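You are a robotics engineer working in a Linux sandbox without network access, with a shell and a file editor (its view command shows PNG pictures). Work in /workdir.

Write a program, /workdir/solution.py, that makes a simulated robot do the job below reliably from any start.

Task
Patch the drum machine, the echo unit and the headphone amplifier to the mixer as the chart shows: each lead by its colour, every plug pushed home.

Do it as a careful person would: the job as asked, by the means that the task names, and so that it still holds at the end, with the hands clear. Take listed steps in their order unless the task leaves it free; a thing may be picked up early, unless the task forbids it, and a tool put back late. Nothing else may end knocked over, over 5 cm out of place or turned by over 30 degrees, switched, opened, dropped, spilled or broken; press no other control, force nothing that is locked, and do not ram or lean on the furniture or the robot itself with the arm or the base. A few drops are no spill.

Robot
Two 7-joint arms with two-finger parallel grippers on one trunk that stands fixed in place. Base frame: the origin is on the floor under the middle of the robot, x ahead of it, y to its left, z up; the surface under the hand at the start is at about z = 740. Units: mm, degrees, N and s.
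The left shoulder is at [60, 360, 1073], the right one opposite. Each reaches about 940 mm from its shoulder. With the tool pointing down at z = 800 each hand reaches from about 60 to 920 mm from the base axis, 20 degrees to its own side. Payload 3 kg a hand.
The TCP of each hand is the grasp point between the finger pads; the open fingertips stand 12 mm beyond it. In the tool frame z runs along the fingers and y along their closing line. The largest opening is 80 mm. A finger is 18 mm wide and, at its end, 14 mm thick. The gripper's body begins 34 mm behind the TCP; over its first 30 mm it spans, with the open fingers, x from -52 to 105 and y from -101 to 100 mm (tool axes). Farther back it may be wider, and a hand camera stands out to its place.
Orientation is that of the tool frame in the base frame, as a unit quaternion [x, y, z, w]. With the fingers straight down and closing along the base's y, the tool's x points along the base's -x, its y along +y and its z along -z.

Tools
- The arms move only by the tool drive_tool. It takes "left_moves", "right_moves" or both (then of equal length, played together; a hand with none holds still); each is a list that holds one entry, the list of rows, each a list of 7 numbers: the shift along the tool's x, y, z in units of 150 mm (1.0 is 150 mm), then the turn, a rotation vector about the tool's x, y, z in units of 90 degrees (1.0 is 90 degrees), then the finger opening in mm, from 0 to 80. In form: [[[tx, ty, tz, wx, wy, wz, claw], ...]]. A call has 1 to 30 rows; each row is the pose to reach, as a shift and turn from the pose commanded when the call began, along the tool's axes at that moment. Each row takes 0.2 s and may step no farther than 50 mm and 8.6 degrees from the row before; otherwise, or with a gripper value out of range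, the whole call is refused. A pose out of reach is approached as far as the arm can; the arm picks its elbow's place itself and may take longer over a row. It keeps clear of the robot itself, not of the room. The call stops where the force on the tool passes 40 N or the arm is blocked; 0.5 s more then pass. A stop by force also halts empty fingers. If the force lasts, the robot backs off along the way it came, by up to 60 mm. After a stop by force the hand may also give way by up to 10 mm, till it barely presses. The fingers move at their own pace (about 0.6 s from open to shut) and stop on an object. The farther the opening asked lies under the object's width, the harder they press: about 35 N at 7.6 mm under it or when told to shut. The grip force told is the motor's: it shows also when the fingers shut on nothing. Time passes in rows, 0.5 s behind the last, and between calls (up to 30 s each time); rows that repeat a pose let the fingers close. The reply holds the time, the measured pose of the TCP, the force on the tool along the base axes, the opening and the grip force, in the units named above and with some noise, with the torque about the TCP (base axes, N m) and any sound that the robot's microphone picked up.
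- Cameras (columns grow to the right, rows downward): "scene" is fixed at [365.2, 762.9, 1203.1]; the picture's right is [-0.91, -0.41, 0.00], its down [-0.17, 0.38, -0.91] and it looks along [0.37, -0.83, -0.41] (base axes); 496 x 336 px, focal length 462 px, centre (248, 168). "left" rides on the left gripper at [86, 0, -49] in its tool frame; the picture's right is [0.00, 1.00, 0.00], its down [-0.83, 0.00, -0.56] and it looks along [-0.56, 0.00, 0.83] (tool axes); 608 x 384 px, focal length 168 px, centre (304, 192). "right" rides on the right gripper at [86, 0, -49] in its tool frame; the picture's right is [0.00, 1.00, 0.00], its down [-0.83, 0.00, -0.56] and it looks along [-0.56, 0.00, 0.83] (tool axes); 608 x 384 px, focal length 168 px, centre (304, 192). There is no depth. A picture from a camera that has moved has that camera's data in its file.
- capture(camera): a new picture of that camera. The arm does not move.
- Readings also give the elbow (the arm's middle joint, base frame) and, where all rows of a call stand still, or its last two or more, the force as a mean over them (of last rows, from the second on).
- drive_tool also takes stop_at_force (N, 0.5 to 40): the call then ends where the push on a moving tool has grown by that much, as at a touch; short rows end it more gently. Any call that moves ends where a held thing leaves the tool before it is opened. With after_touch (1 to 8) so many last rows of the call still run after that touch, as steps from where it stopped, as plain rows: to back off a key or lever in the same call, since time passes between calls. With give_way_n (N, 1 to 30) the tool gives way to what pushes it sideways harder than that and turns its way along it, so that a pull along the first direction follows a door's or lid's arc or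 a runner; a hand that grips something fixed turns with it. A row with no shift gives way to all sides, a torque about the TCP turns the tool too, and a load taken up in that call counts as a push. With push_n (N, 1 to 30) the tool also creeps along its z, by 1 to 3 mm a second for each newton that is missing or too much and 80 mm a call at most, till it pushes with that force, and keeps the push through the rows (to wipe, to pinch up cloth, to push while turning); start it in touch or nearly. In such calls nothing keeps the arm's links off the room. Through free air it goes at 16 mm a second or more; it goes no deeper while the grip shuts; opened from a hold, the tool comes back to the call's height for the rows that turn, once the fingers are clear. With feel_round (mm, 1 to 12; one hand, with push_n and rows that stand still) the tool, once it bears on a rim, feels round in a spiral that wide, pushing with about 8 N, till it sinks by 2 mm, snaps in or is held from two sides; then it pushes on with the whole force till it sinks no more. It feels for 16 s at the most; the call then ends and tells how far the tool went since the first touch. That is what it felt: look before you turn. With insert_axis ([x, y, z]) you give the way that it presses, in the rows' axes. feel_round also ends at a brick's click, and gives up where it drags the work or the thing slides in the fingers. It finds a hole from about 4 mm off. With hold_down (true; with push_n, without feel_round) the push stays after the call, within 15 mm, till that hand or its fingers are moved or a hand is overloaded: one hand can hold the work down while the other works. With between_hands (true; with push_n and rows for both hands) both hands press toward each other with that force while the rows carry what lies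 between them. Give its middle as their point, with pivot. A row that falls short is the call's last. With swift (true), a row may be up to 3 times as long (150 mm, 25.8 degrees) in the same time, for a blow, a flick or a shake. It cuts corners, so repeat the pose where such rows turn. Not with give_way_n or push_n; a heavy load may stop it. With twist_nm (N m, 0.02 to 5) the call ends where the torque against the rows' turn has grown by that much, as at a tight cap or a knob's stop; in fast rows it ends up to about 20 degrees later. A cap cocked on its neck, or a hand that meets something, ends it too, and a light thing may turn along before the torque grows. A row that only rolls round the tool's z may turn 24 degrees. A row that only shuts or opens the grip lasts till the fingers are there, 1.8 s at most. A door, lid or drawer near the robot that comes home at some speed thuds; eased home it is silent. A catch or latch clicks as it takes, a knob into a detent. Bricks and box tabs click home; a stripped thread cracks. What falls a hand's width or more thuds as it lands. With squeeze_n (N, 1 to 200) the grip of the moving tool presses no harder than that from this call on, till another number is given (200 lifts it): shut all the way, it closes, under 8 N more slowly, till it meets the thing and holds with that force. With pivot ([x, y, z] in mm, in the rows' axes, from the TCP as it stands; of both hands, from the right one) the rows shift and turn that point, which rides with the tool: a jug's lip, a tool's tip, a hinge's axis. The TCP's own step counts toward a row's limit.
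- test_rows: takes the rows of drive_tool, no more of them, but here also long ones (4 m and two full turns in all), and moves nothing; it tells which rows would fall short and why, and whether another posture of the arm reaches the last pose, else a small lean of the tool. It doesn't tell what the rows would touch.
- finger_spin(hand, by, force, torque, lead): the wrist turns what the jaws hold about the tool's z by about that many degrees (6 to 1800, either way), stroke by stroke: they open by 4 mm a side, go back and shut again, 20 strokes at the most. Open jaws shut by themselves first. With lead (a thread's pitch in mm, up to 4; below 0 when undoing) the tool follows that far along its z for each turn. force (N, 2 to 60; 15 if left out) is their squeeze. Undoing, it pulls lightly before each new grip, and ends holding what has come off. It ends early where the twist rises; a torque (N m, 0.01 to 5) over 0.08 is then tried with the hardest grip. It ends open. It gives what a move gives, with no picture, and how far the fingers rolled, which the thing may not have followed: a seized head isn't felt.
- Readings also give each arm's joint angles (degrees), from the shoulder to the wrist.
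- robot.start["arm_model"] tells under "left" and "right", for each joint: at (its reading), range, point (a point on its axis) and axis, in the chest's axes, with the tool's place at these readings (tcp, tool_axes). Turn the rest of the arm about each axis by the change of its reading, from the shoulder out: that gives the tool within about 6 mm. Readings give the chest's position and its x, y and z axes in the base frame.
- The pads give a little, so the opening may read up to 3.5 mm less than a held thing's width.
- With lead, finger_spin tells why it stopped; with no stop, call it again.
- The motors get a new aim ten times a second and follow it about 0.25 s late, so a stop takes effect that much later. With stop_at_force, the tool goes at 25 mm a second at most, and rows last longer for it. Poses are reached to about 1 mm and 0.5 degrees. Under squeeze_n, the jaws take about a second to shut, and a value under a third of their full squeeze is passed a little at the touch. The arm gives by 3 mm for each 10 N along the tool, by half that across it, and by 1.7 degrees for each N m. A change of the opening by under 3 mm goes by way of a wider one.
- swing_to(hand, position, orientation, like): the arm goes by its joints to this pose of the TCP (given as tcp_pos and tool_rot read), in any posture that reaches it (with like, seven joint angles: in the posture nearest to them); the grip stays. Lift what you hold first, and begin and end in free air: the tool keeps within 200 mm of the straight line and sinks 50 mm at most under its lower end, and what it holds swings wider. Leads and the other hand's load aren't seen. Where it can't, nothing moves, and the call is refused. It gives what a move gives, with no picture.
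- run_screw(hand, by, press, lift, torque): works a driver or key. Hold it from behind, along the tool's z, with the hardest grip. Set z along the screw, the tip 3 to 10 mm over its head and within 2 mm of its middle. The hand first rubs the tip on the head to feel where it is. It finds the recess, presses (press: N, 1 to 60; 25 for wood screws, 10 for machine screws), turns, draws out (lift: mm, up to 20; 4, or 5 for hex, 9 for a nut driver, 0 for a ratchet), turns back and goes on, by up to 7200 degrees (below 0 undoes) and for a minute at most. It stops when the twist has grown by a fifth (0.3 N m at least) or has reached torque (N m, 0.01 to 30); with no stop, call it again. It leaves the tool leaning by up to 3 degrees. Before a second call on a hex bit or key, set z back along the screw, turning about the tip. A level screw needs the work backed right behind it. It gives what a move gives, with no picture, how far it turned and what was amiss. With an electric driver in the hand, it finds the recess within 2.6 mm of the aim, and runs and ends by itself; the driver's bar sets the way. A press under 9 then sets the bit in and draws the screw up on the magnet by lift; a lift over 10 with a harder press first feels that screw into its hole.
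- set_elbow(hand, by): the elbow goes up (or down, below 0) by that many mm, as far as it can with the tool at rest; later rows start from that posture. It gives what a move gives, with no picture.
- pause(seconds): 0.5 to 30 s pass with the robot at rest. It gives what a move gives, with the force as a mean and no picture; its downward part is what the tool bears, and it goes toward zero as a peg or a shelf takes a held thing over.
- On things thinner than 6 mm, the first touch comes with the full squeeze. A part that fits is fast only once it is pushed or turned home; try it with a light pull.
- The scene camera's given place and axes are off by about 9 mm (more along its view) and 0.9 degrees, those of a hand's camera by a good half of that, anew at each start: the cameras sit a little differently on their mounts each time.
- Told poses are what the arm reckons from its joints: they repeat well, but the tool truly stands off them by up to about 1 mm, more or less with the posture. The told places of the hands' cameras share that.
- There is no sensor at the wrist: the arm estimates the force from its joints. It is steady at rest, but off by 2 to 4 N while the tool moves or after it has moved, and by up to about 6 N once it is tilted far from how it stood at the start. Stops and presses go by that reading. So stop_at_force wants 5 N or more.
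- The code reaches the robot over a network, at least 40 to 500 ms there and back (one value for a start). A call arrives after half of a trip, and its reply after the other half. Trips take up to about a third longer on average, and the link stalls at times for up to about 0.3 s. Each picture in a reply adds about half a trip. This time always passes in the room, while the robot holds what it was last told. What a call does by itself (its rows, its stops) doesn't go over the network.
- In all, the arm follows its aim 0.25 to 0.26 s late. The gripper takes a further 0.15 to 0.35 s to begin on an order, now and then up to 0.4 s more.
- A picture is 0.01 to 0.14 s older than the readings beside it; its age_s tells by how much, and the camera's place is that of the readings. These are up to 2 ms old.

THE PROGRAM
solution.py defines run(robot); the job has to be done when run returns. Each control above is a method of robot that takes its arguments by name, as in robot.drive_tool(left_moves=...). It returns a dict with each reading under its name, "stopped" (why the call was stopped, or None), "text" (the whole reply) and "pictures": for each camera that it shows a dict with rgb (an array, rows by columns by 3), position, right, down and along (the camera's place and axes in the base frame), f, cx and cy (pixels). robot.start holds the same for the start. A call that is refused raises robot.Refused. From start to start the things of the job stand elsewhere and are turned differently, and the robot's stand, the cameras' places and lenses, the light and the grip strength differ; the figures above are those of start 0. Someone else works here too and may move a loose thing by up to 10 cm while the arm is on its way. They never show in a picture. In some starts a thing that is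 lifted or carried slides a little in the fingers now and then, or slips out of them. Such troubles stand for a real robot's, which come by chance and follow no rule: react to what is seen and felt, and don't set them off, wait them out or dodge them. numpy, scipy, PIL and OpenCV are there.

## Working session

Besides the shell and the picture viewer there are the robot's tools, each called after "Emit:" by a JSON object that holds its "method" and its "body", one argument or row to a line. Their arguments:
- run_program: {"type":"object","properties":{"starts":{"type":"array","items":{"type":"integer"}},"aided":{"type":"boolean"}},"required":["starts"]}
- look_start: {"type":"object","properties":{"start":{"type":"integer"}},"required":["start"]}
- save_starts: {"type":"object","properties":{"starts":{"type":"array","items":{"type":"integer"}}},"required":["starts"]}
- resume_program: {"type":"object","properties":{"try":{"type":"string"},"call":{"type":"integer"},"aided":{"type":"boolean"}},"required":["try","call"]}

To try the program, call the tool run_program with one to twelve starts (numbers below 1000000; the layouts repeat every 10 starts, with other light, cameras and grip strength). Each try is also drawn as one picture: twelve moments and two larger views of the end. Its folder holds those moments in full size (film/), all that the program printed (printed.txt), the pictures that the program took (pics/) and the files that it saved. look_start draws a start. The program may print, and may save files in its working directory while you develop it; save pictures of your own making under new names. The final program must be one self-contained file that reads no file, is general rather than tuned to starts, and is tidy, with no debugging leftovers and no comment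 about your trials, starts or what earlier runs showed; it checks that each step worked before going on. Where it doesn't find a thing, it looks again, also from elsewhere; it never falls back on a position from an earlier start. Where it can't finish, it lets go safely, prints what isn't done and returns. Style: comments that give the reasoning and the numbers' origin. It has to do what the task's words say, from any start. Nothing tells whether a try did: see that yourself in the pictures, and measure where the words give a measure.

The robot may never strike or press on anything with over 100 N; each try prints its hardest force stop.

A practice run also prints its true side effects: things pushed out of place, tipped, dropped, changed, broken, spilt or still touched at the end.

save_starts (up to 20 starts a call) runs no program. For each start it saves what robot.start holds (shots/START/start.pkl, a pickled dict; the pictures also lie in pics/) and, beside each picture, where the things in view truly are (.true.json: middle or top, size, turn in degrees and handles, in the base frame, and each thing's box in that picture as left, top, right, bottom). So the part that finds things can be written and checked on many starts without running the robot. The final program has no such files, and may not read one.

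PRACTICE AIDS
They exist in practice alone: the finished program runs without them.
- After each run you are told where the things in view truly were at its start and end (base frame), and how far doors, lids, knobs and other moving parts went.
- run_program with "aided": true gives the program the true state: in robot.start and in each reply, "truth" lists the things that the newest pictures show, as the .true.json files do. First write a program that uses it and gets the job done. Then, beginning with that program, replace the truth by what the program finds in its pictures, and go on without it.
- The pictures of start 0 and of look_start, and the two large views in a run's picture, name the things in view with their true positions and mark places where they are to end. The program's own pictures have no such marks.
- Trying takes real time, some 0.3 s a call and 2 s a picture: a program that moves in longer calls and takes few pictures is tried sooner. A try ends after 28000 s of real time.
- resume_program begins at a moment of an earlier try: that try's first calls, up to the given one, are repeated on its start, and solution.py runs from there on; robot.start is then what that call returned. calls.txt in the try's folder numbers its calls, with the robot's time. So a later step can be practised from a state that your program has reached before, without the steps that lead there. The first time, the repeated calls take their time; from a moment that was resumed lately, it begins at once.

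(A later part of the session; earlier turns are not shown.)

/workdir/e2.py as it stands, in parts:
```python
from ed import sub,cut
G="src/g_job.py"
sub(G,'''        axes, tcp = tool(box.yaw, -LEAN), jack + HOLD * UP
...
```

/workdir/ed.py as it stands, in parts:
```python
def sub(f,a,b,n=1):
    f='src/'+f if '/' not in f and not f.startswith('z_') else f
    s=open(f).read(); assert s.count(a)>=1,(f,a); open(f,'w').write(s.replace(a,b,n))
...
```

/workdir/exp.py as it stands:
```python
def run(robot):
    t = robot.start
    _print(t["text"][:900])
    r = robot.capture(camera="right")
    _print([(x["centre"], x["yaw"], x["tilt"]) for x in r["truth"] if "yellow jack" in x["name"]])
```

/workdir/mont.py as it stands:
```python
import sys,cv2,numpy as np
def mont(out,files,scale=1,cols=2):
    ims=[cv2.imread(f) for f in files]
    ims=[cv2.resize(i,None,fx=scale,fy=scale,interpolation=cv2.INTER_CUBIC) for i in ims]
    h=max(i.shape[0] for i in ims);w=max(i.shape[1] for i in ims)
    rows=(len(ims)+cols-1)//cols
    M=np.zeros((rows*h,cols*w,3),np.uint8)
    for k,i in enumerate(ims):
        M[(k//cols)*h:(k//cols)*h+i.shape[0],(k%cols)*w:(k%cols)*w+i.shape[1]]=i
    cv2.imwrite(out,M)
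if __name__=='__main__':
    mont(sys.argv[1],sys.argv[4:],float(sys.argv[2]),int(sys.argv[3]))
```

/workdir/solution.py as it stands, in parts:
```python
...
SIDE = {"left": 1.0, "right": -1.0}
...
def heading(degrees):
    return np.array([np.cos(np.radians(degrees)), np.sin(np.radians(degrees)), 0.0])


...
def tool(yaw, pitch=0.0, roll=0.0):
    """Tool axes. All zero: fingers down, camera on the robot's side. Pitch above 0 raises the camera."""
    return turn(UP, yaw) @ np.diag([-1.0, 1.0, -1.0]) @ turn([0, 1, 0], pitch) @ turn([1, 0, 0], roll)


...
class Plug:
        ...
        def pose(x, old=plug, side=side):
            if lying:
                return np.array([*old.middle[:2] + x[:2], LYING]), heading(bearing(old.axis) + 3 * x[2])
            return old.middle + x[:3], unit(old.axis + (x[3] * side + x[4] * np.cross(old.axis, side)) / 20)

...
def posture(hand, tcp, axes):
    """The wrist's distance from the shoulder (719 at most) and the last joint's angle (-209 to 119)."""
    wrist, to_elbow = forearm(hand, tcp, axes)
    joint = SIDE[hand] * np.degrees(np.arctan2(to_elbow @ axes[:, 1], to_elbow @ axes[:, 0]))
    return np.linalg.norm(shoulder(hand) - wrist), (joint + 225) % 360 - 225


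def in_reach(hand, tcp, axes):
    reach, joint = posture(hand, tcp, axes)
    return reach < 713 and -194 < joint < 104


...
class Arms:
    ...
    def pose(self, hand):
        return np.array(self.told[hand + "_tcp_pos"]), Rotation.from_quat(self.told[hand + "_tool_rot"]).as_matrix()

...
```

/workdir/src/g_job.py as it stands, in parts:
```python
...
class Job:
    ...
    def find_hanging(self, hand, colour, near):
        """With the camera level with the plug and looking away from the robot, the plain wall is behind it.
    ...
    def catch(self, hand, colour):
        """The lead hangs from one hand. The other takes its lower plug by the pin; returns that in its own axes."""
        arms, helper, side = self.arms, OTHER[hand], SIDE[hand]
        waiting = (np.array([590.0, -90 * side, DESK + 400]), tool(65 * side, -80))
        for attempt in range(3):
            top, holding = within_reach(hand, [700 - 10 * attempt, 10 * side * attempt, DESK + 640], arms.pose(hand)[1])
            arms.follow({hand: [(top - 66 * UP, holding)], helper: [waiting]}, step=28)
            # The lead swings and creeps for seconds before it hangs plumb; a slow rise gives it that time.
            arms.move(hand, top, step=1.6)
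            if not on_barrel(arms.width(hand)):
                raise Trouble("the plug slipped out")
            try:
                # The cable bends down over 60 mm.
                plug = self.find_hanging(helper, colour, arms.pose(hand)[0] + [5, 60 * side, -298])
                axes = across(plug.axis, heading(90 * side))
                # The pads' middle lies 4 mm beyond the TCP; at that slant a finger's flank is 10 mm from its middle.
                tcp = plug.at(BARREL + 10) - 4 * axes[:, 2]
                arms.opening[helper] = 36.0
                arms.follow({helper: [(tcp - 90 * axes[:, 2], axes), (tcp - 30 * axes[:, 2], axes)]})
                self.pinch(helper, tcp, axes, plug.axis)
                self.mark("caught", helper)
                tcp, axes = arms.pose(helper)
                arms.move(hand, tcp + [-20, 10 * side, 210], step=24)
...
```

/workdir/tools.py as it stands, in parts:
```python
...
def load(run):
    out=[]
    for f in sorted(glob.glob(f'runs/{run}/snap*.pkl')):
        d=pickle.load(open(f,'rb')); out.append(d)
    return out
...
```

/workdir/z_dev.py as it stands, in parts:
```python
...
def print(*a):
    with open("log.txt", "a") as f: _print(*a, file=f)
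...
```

View /workdir/runs/044_start61/film.png

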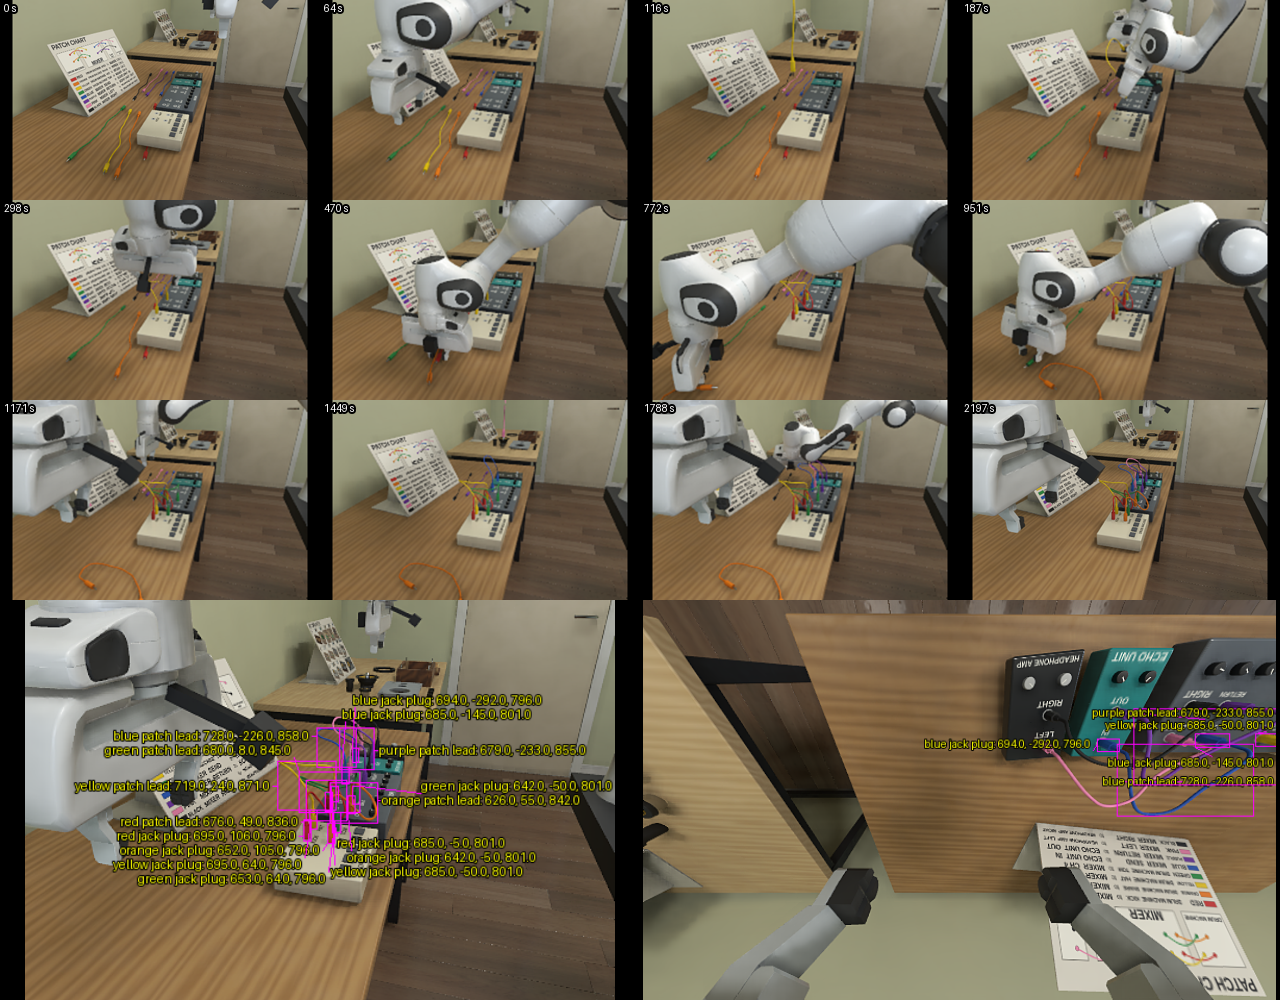

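```bash
cd /workdir; ls runs/044_start61/pics | grep png | tr '\n' ' ' | cut -c1-2200; sed -n 233,252p runs/044_start61/calls.txt | tr '\n' ';'; P=runs/044_start61/pics; python mont.py v/a.png 1 2 $(ls $P/{179,181,211,213,231,233,252,254}_*.png); python mont.py v/b.png 1 2 $(ls $P/{380,382,408,410,417,419,426,428}_*.png)
```

```text
000_left.png 000_right.png 000_scene.png 002_left.png 003_right.png 006_left.png 007_right.png 009_left.png 010_right.png 013_left.png 014_right.png 017_left.png 018_right.png 020_left.png 021_right.png 024_left.png 025_right.png 027_left.png 028_right.png 032_left.png 035_left.png 037_left.png 040_left.png 042_left.png 045_left.png 047_left.png 050_left.png 052_left.png 055_left.png 057_left.png 1003_right.png 100_right.png 1015_right.png 1017_right.png 102_right.png 1031_left.png 1033_left.png 1035_left.png 1037_left.png 1040_left.png 1043_left.png 104_right.png 1074_right.png 1076_right.png 1078_right.png 1091_left.png 1094_left.png 1104_left.png 1117_left.png 1119_left.png 1133_left.png 1135_left.png 1137_left.png 1139_left.png 1142_right.png 1144_right.png 1146_right.png 1148_right.png 120_left.png 122_left.png 137_left.png 154_left.png 156_left.png 166_left.png 168_left.png 170_left.png 172_left.png 174_left.png 177_left.png 179_left.png 181_left.png 183_left.png 205_left.png 207_left.png 209_left.png 212_left.png 214_left.png 216_left.png 223_left.png 225_left.png 227_left.png 229_left.png 231_left.png 234_left.png 236_left.png 238_left.png 240_left.png 242_left.png 244_left.png 246_left.png 249_left.png 251_left.png 262_left.png 264_left.png 266_left.png 268_left.png 270_left.png 272_left.png 293_left.png 295_left.png 297_left.png 300_left.png 302_left.png 304_left.png 306_left.png 308_left.png 310_left.png 312_left.png 314_left.png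 316_left.png 319_left.png 321_left.png 353_right.png 355_right.png 357_right.png 368_left.png 370_left.png 382_left.png 394_left.png 396_left.png 409_left.png 411_left.png 413_left.png 415_left.png 417_left.png 419_left.png 421_left.png 423_left.png 425_left.png 428_left.png 430_left.png 458_right.png 460_right.png 468_right.png 470_right.png 477_right.png 479_right.png 493_left.png 495_left.png 497_left.png 499_left.png 501_left.png 503_left.png 515_left.png 517_left.png 519_left.png 521_left.png 523_left.png 525_left.png 558_right.png 560_right.png 562_right.png 576_left.png 578_left.png 591_left.png 607_left.png 609_left.png 622_right.png 624_right.png 626_right.png 628_right.png 631_right.png 633_right.png 635_right.png 6
233 462.9 s capture;234 465.9 s drive_tool;235 467.3 s drive_tool;236 469.7 s drive_tool;237 474.4 s drive_tool;238 475.6 s drive_tool;239 480.9 s drive_tool;240 486.2 s drive_tool;241 487.4 s drive_tool;242 489.5 s drive_tool;243 491.1 s drive_tool;244 496.4 s drive_tool;245 499.2 s drive_tool;246 501.1 s drive_tool;247 503.1 s drive_tool;248 508.3 s drive_tool;249 510.4 s drive_tool;250 512.6 s swing_to;251 515.9 s drive_tool;252 516.2 s capture;ls: cannot access 'runs/044_start61/pics/211_*.png': No such file or directory
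ls: cannot access 'runs/044_start61/pics/213_*.png': No such file or directory
ls: cannot access 'runs/044_start61/pics/233_*.png': No such file or directory
ls: cannot access 'runs/044_start61/pics/252_*.png': No such file or directory
ls: cannot access 'runs/044_start61/pics/254_*.png': No such file or directory
ls: cannot access 'runs/044_start61/pics/380_*.png': No such file or directory
ls: cannot access 'runs/044_start61/pics/408_*.png': No such file or directory
ls: cannot access 'runs/044_start61/pics/410_*.png': No such file or directory
ls: cannot access 'runs/044_start61/pics/426_*.png': No such file or directory
```

View /workdir/v/a.png

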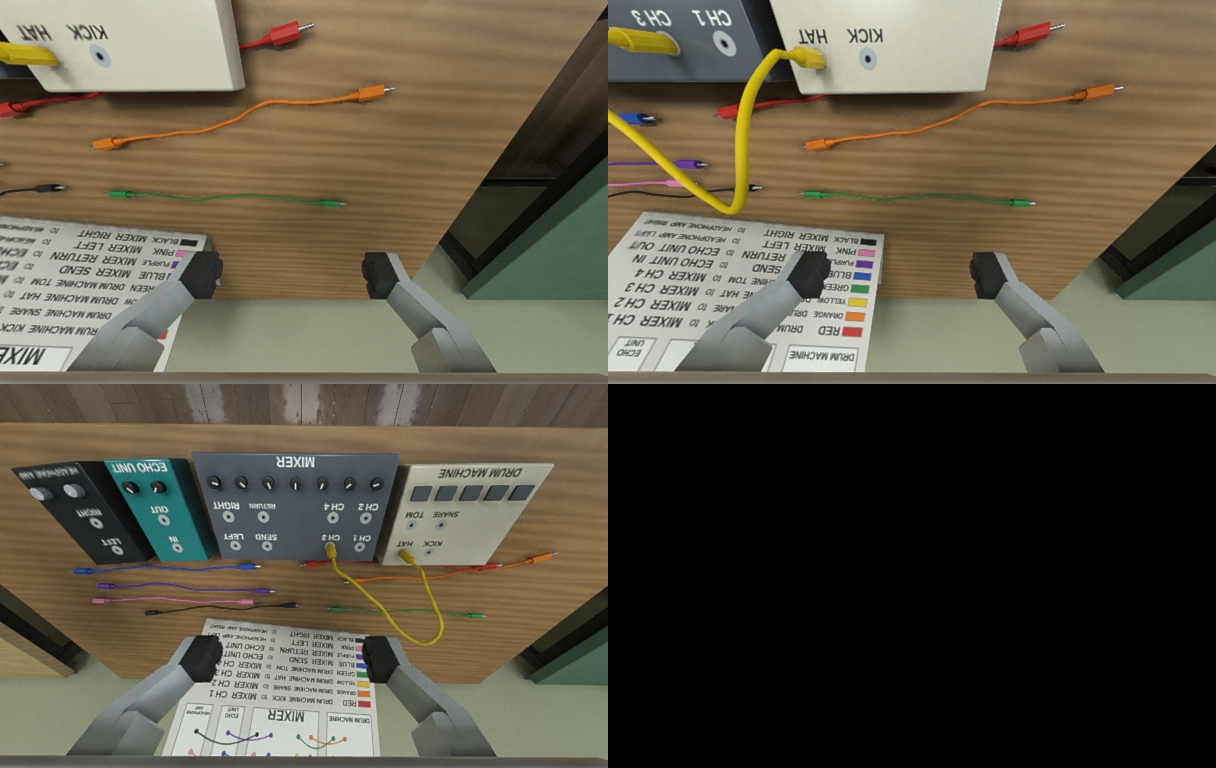

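View /workdir/v/b.png

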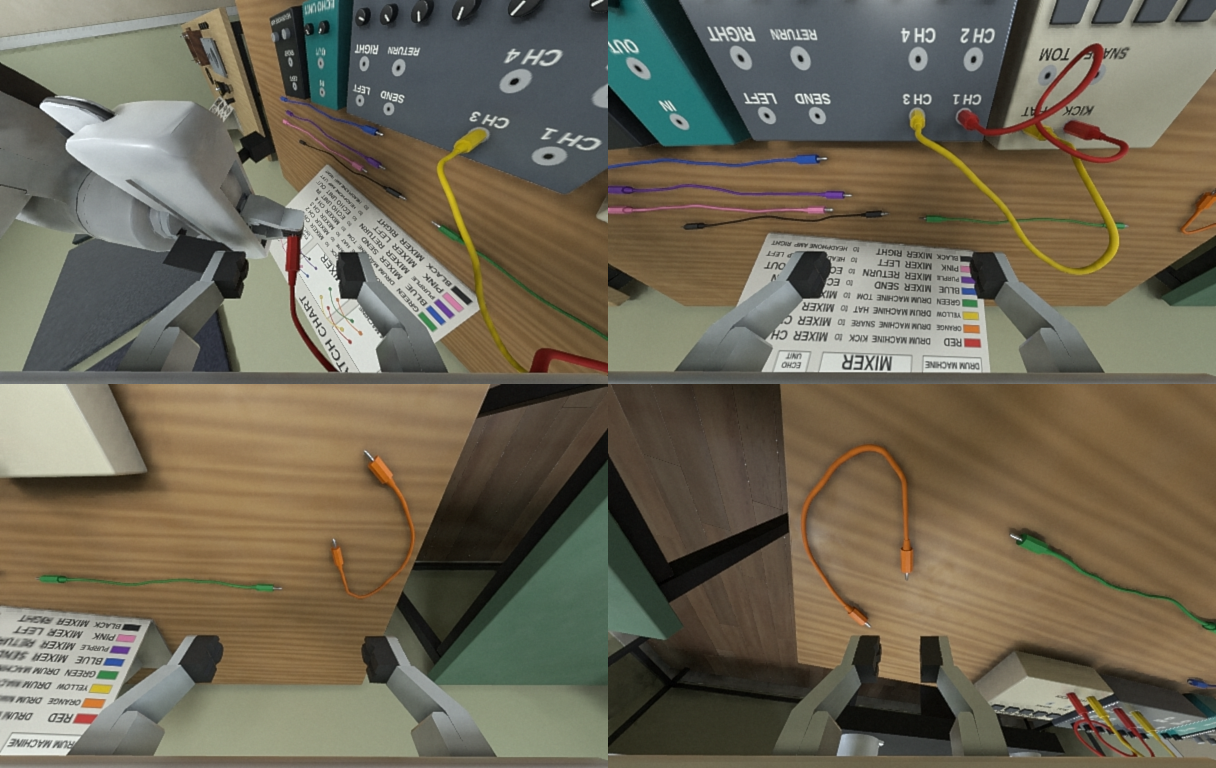

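```bash
cd /workdir; P=runs/044_start61/pics; python mont.py v/a.png 1 2 $(ls $P/{214,216,249,251,270,272,293,295}_*.png); python mont.py v/b.png 1 2 $(ls $P/{319,321,430,458,460,468,470,477}_*.png)
```

```text
(no output)
```

View /workdir/v/a.png

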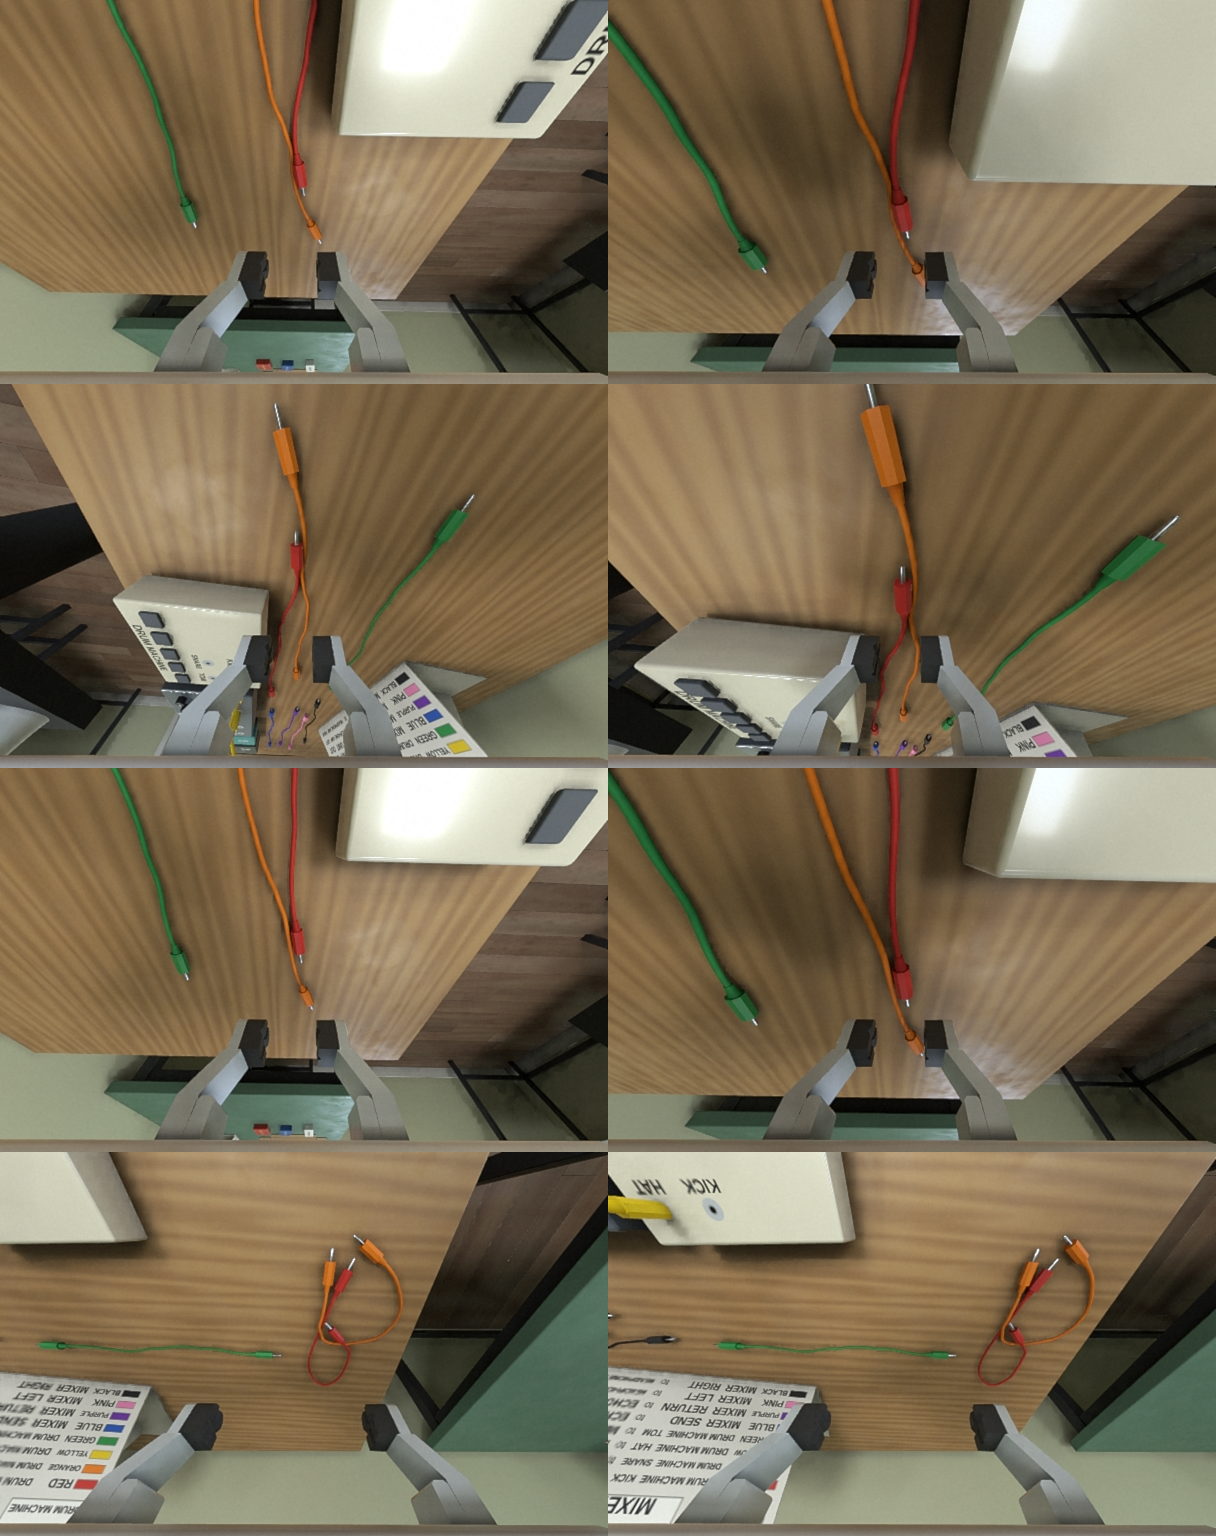

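View /workdir/v/b.png

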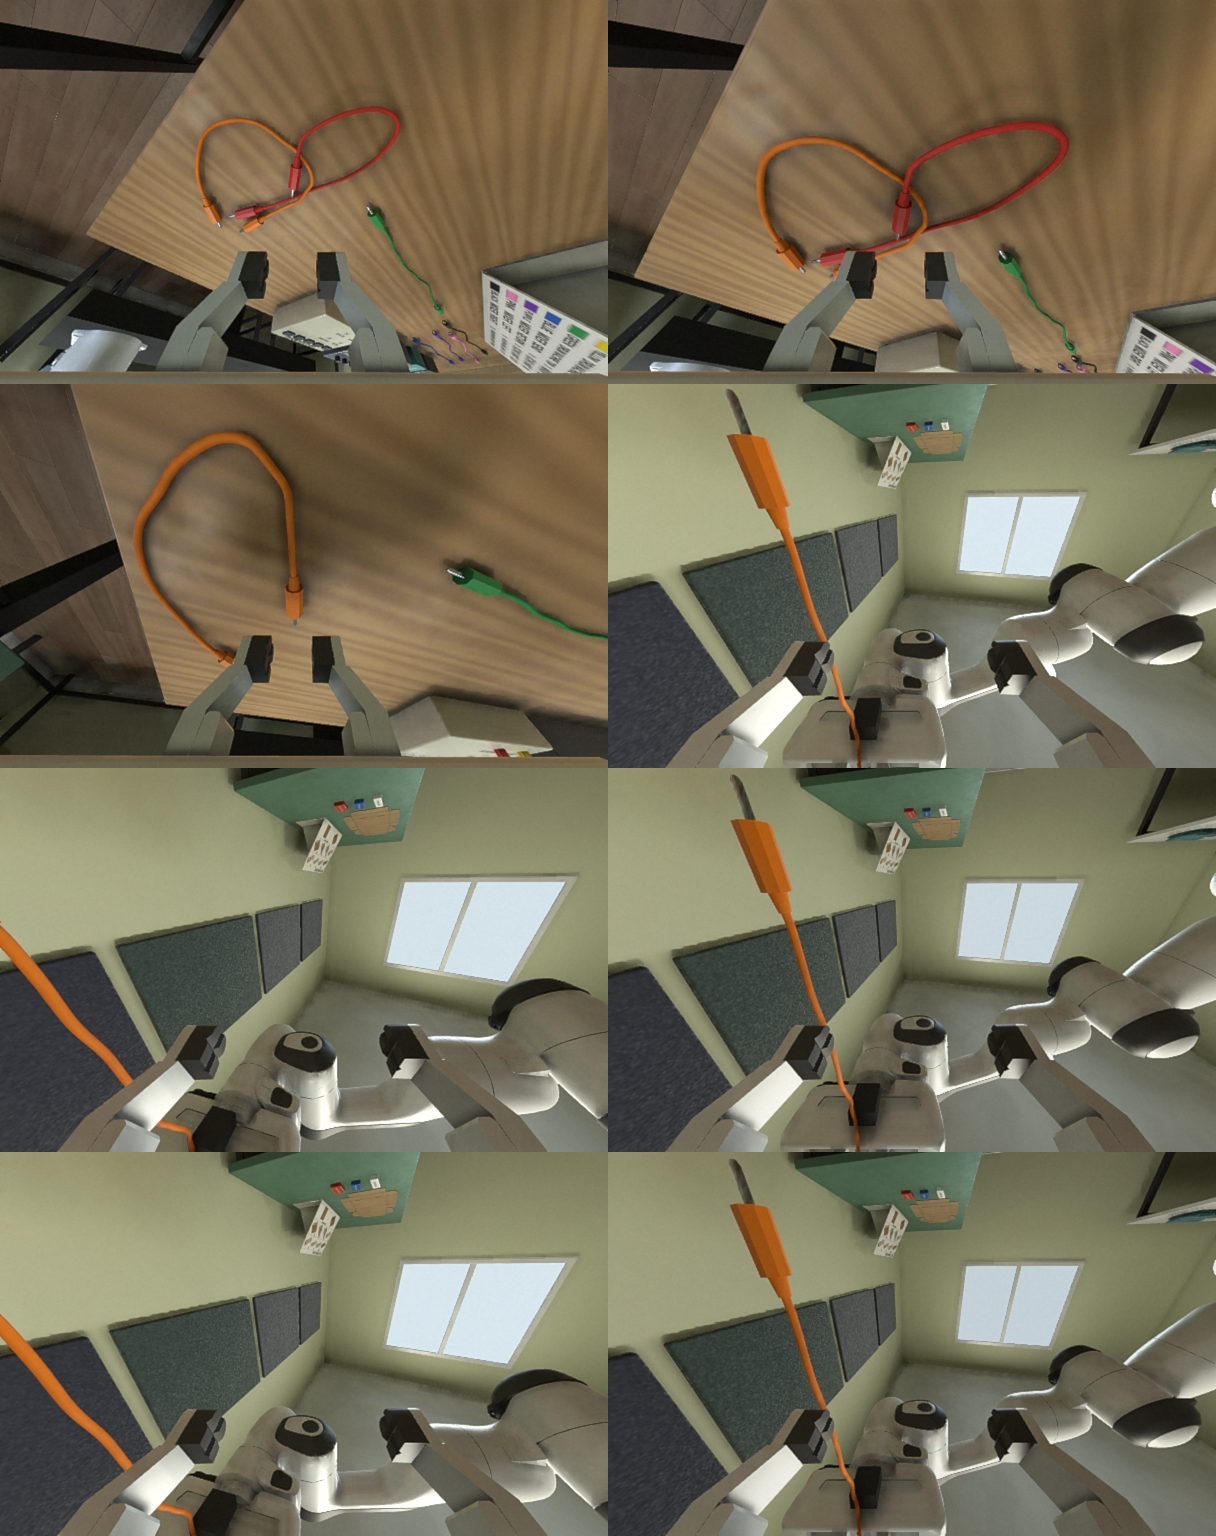

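```bash
cd /workdir; P=runs/044_start61/pics; python - <<'E'
import cv2,numpy as np
P='runs/044_start61/pics/'
ims=[cv2.imread(P+f'{n}_right.png') for n in (353,355,458,460)]
a=np.vstack([np.hstack(ims[:2]),np.hstack(ims[2:])])
b=np.hstack([cv2.resize(i[284:384,140:340],None,fx=1.52,fy=1.52,interpolation=cv2.INTER_CUBIC) for i in ims])
cv2.imwrite('v/a.png',np.vstack([a,b[:,:a.shape[1]]]))
E
```

```text
(no output)
```

View /workdir/v/a.png

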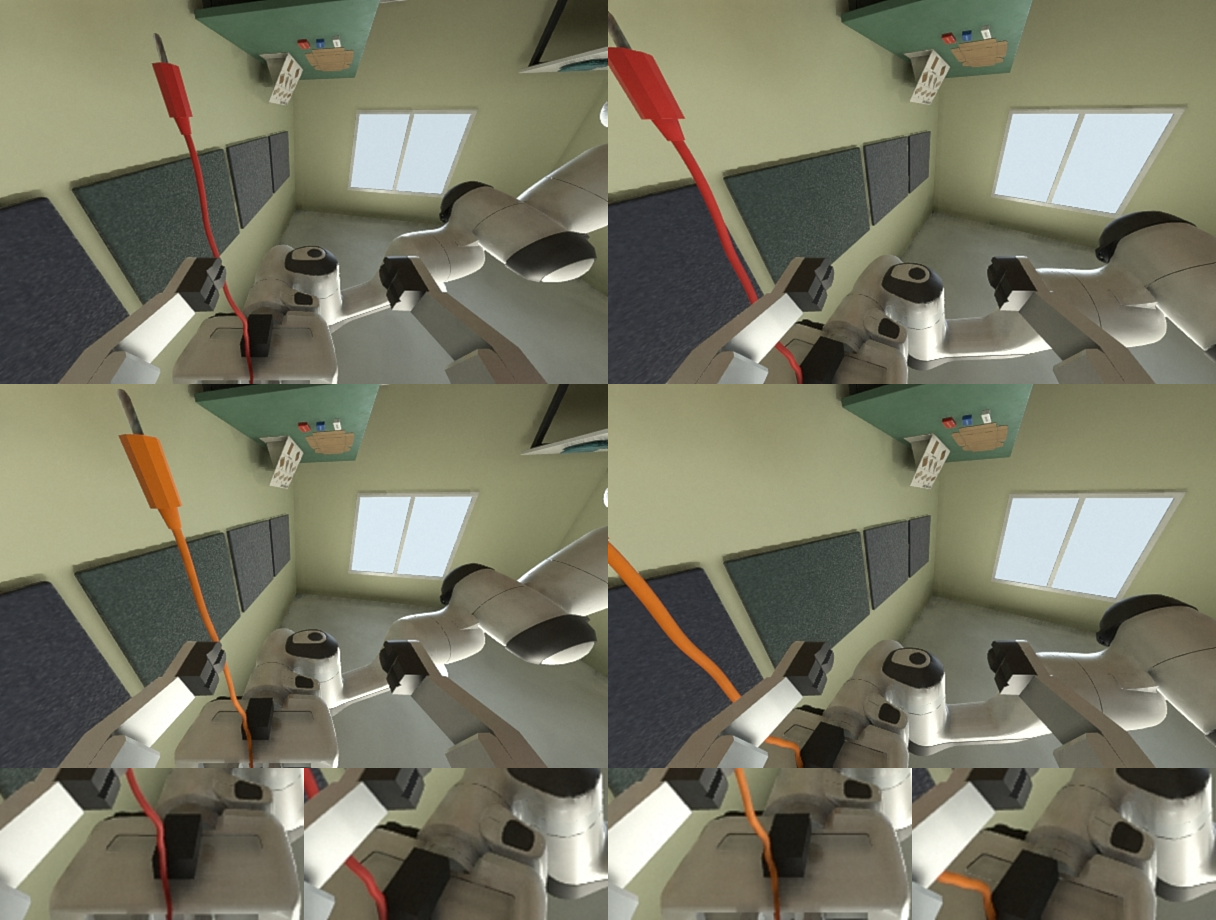

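```bash
cd /workdir; python - <<'E'
import glob,re,numpy as np
pts={}
for f in glob.glob('runs/03[5-9]_*/log.txt')+glob.glob('runs/04[0-2]_*/log.txt'):
    col=None; last=None
    for l in open(f):
        m=re.match(r'== (\w+) ',l)
        if m and m.group(1)!='ready': col=m.group(1)
        m=re.match(r'  plugs \[\s*([-\d.]+)\s+([-\d.]+)\s+([-\d.]+)\s*\] b(-?\d+) z([-\d.]+)',l)
        if m and float(m.group(3))>1000:
            pts.setdefault('L' if col in('red','orange','yellow','green') else 'R',[]).append([float(m.group(i)) for i in (1,2,3)])
for k,p in pts.items():
    p=np.array(p); print(k,len(p)); print(np.percentile(p,[0,2,10,50,90,98,100],axis=0).round())
E
grep -l "hanging" runs/0[34]*/log.txt runs/0[34]*/printed.txt; python - <<'E'
import json
for n in (353,355,458,460):
    j=json.load(open(f'/workdir/runs/044_start61/pics/{n}_right.json')); print(n,{k:v for k,v in j.items() if k in('position','along','right')})
E
sed -n 1,60p src/c_leads.py | head -5; grep -n "def find_plugs" -A48 src/c_leads.py
```

```text
L 169
[[ 696.   50. 1079.]
 [ 720.   50. 1080.]
 [ 723.   52. 1080.]
 [ 726.   55. 1082.]
 [ 728.   61. 1083.]
 [ 729.   63. 1084.]
 [ 729.   68. 1088.]]
R 173
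[[ 688.  -66. 1079.]
 [ 689.  -63. 1080.]
 [ 722.  -60. 1080.]
 [ 726.  -55. 1082.]
 [ 729.  -52. 1084.]
 [ 731.  -49. 1086.]
 [ 734.  -46. 1090.]]
runs/034_start54/log.txt
runs/044_start61/printed.txt
353 {'position': [629.1, -51.4, 1087.2], 'right': [-0.9779, 0.209, -0.0003], 'along': [0.1905, 0.8918, 0.4104]}
355 {'position': [577.2, 13.9, 1085.9], 'right': [-0.9067, 0.4219, -0.0028], 'along': [0.3833, 0.8265, 0.4123]}
458 {'position': [629.2, -51.6, 1086.5], 'right': [-0.9773, 0.2119, 0.0039], 'along': [0.1945, 0.8894, 0.4137]}
460 {'position': [579.2, 14.4, 1085.9], 'right': [-0.9067, 0.4219, -0.0027], 'along': [0.3836, 0.827, 0.411]}


# ---------------------------------------------------------------- the leads in the pictures

# Colours as they show in the hand cameras when the jacks' metal collars are made neutral.
237:def find_plugs(views, boxes, colour, low, high, possible=lambda points: True, least=0.7):
238-    """The plugs of a colour at possible places between the corners low and high, best first."""
239-    # A barrel shows as a patch three times as thick as the cable.
240-    thick = [cv2.distanceTransform((colour_maps(v)[colour] > 0.45).astype(np.uint8), cv2.DIST_L2, 3) / v.f
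241-             for v in views]
242-    points = grid(*[np.arange(a, b + 1, step) for a, b, step in zip(low, high, (3.0, 3.0, 5.0))]).reshape(-1, 3)
243-    radii = seen_in(views, boxes, colour, thick, points) * [np.linalg.norm(points - v.eye, axis=1) for v in views]
244-    merit = agreed(ramp(radii, 2.5, 6.0) * ramp(radii, 16, 11), 1.0) * possible(points)
245-    plugs = []
246-    for _ in range(3):
247-        if merit.max() < 0.15:
248-            break
249-        near = points[merit.argmax()]
250-        plug = fit_plug(views, boxes, colour, guess_plug(views, boxes, colour, near, False))
251-        if near[2] < LYING + 18:
252-            # Height and tilt show less well than the rest, and most plugs lie flat on the desk.
253-            flat = fit_plug(views, boxes, colour, guess_plug(views, boxes, colour, near, True), True)
254-            if flat.score > plug.score - 0.025 or plug.at(np.array([-BARREL, BARREL]))[:, 2].min() < LYING - 1.5:
255-                plug = flat
256-        merit[np.linalg.norm(points - near, axis=1) < 30] = 0
257-        new = all(np.linalg.norm(plug.middle - other.middle) > 20 for other in plugs)
258-        if new and plug.score > least and possible(plug.middle):
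259-            plugs.append(plug)
260-    return sorted(plugs, key=lambda p: -p.score)
261-
262-
263-def shift_seen(view, colour, plug, line):
264-    """How far along a line a plug shows from where it should be, or None if it does not show clearly."""
265-    shown = darkness(view) if colour == "black" else colour_maps(view)[colour]
266-    # along, across: the colour fills the barrel, and is not beside it nor beside the strain relief.
267-    inside = np.array([(a, b) for a in (-10, -5, 0, 5, 9) for b in (-3.5, 0, 3.5)] + [(-16, 0), (-20, 0)])
268-    outside = np.array([(a, b) for a in (-10, -5, 0, 5) for b in (-8.5, 8.5)] + [(-19, -6.5), (-19, 6.5)])
269-    merits = {}
270-    for shift, slide, tilt in itertools.product(range(-18, 19), (-4, 0, 4), range(-24, 25, 8)):
271-        frame = np.array([plug.axis, line]) @ turn(np.cross(plug.axis, line), tilt)
272-        middle = plug.at(slide) + shift * line
273-        found = [view.sample(shown, middle + marks @ frame).mean() for marks in (inside, outside)]
274-        merits[shift] = max(merits.get(shift, 0), found[0] - found[1])
275-    best = max(merits, key=merits.get)
276-    return best if merits[best] > 0.5 else None
```

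```bash
cd /workdir; python - <<'E'
from ed import *
sub('src/g_job.py', """        for attempt in range(3):
            top, holding""", """        # The cable bends down over some 50 mm. One that has kept a curl hangs nearer or farther out.
        for attempt, out in enumerate((50, 20, 85)):
            top, holding""")
sub('src/g_job.py', """                # The cable bends down over 60 mm.
                plug = self.find_hanging(helper, colour, arms.pose(hand)[0] + [5, 60 * side, -298])
""", """                plug = self.find_hanging(helper, colour, arms.pose(hand)[0] + [10, out * side, -298])
""")
E
: > exp.py; ./build.sh; grep -nE '^.{121,}$' solution.py; python - <<'E'
import importlib,numpy as np
import solution as s
for hand,helper in (("left","right"),("right","left")):
    side=s.SIDE[hand]
    for attempt,out in enumerate((50,20,85)):
        near=np.array([700-10*attempt+10,10*side*attempt+out*side,1082.])
        for sight,yaw in ((56,78),(20,65)):
            axes=s.tool(side*yaw,-80); tcp=near-135*s.heading(side*sight)+5*s.UP-axes@s.CAMERA
            print(helper,attempt,tcp.round(),np.round(s.posture(helper,tcp,axes)),s.in_reach(helper,tcp,axes))
E
rm -rf src_v11; cp -r src src_v11
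```

```text
1859 solution.py
right 0 [ 648.   -0. 1163.] [ 504. -118.] True
right 0 [ 610.   61. 1163.] [ 478. -133.] True
right 1 [ 638.  -20. 1163.] [ 488. -119.] True
right 1 [ 600.   41. 1163.] [ 459. -134.] True
right 2 [ 628.   55. 1163.] [ 508. -120.] True
right 2 [ 590.  116. 1163.] [ 495. -138.] True
left 0 [ 648.    0. 1163.] [ 504. -118.] True
left 0 [ 610.  -61. 1163.] [ 478. -133.] True
left 1 [ 638.   20. 1163.] [ 488. -119.] True
left 1 [ 600.  -41. 1163.] [ 459. -134.] True
left 2 [ 628.  -55. 1163.] [ 508. -120.] True
left 2 [ 590. -116. 1163.] [ 495. -138.] True
```

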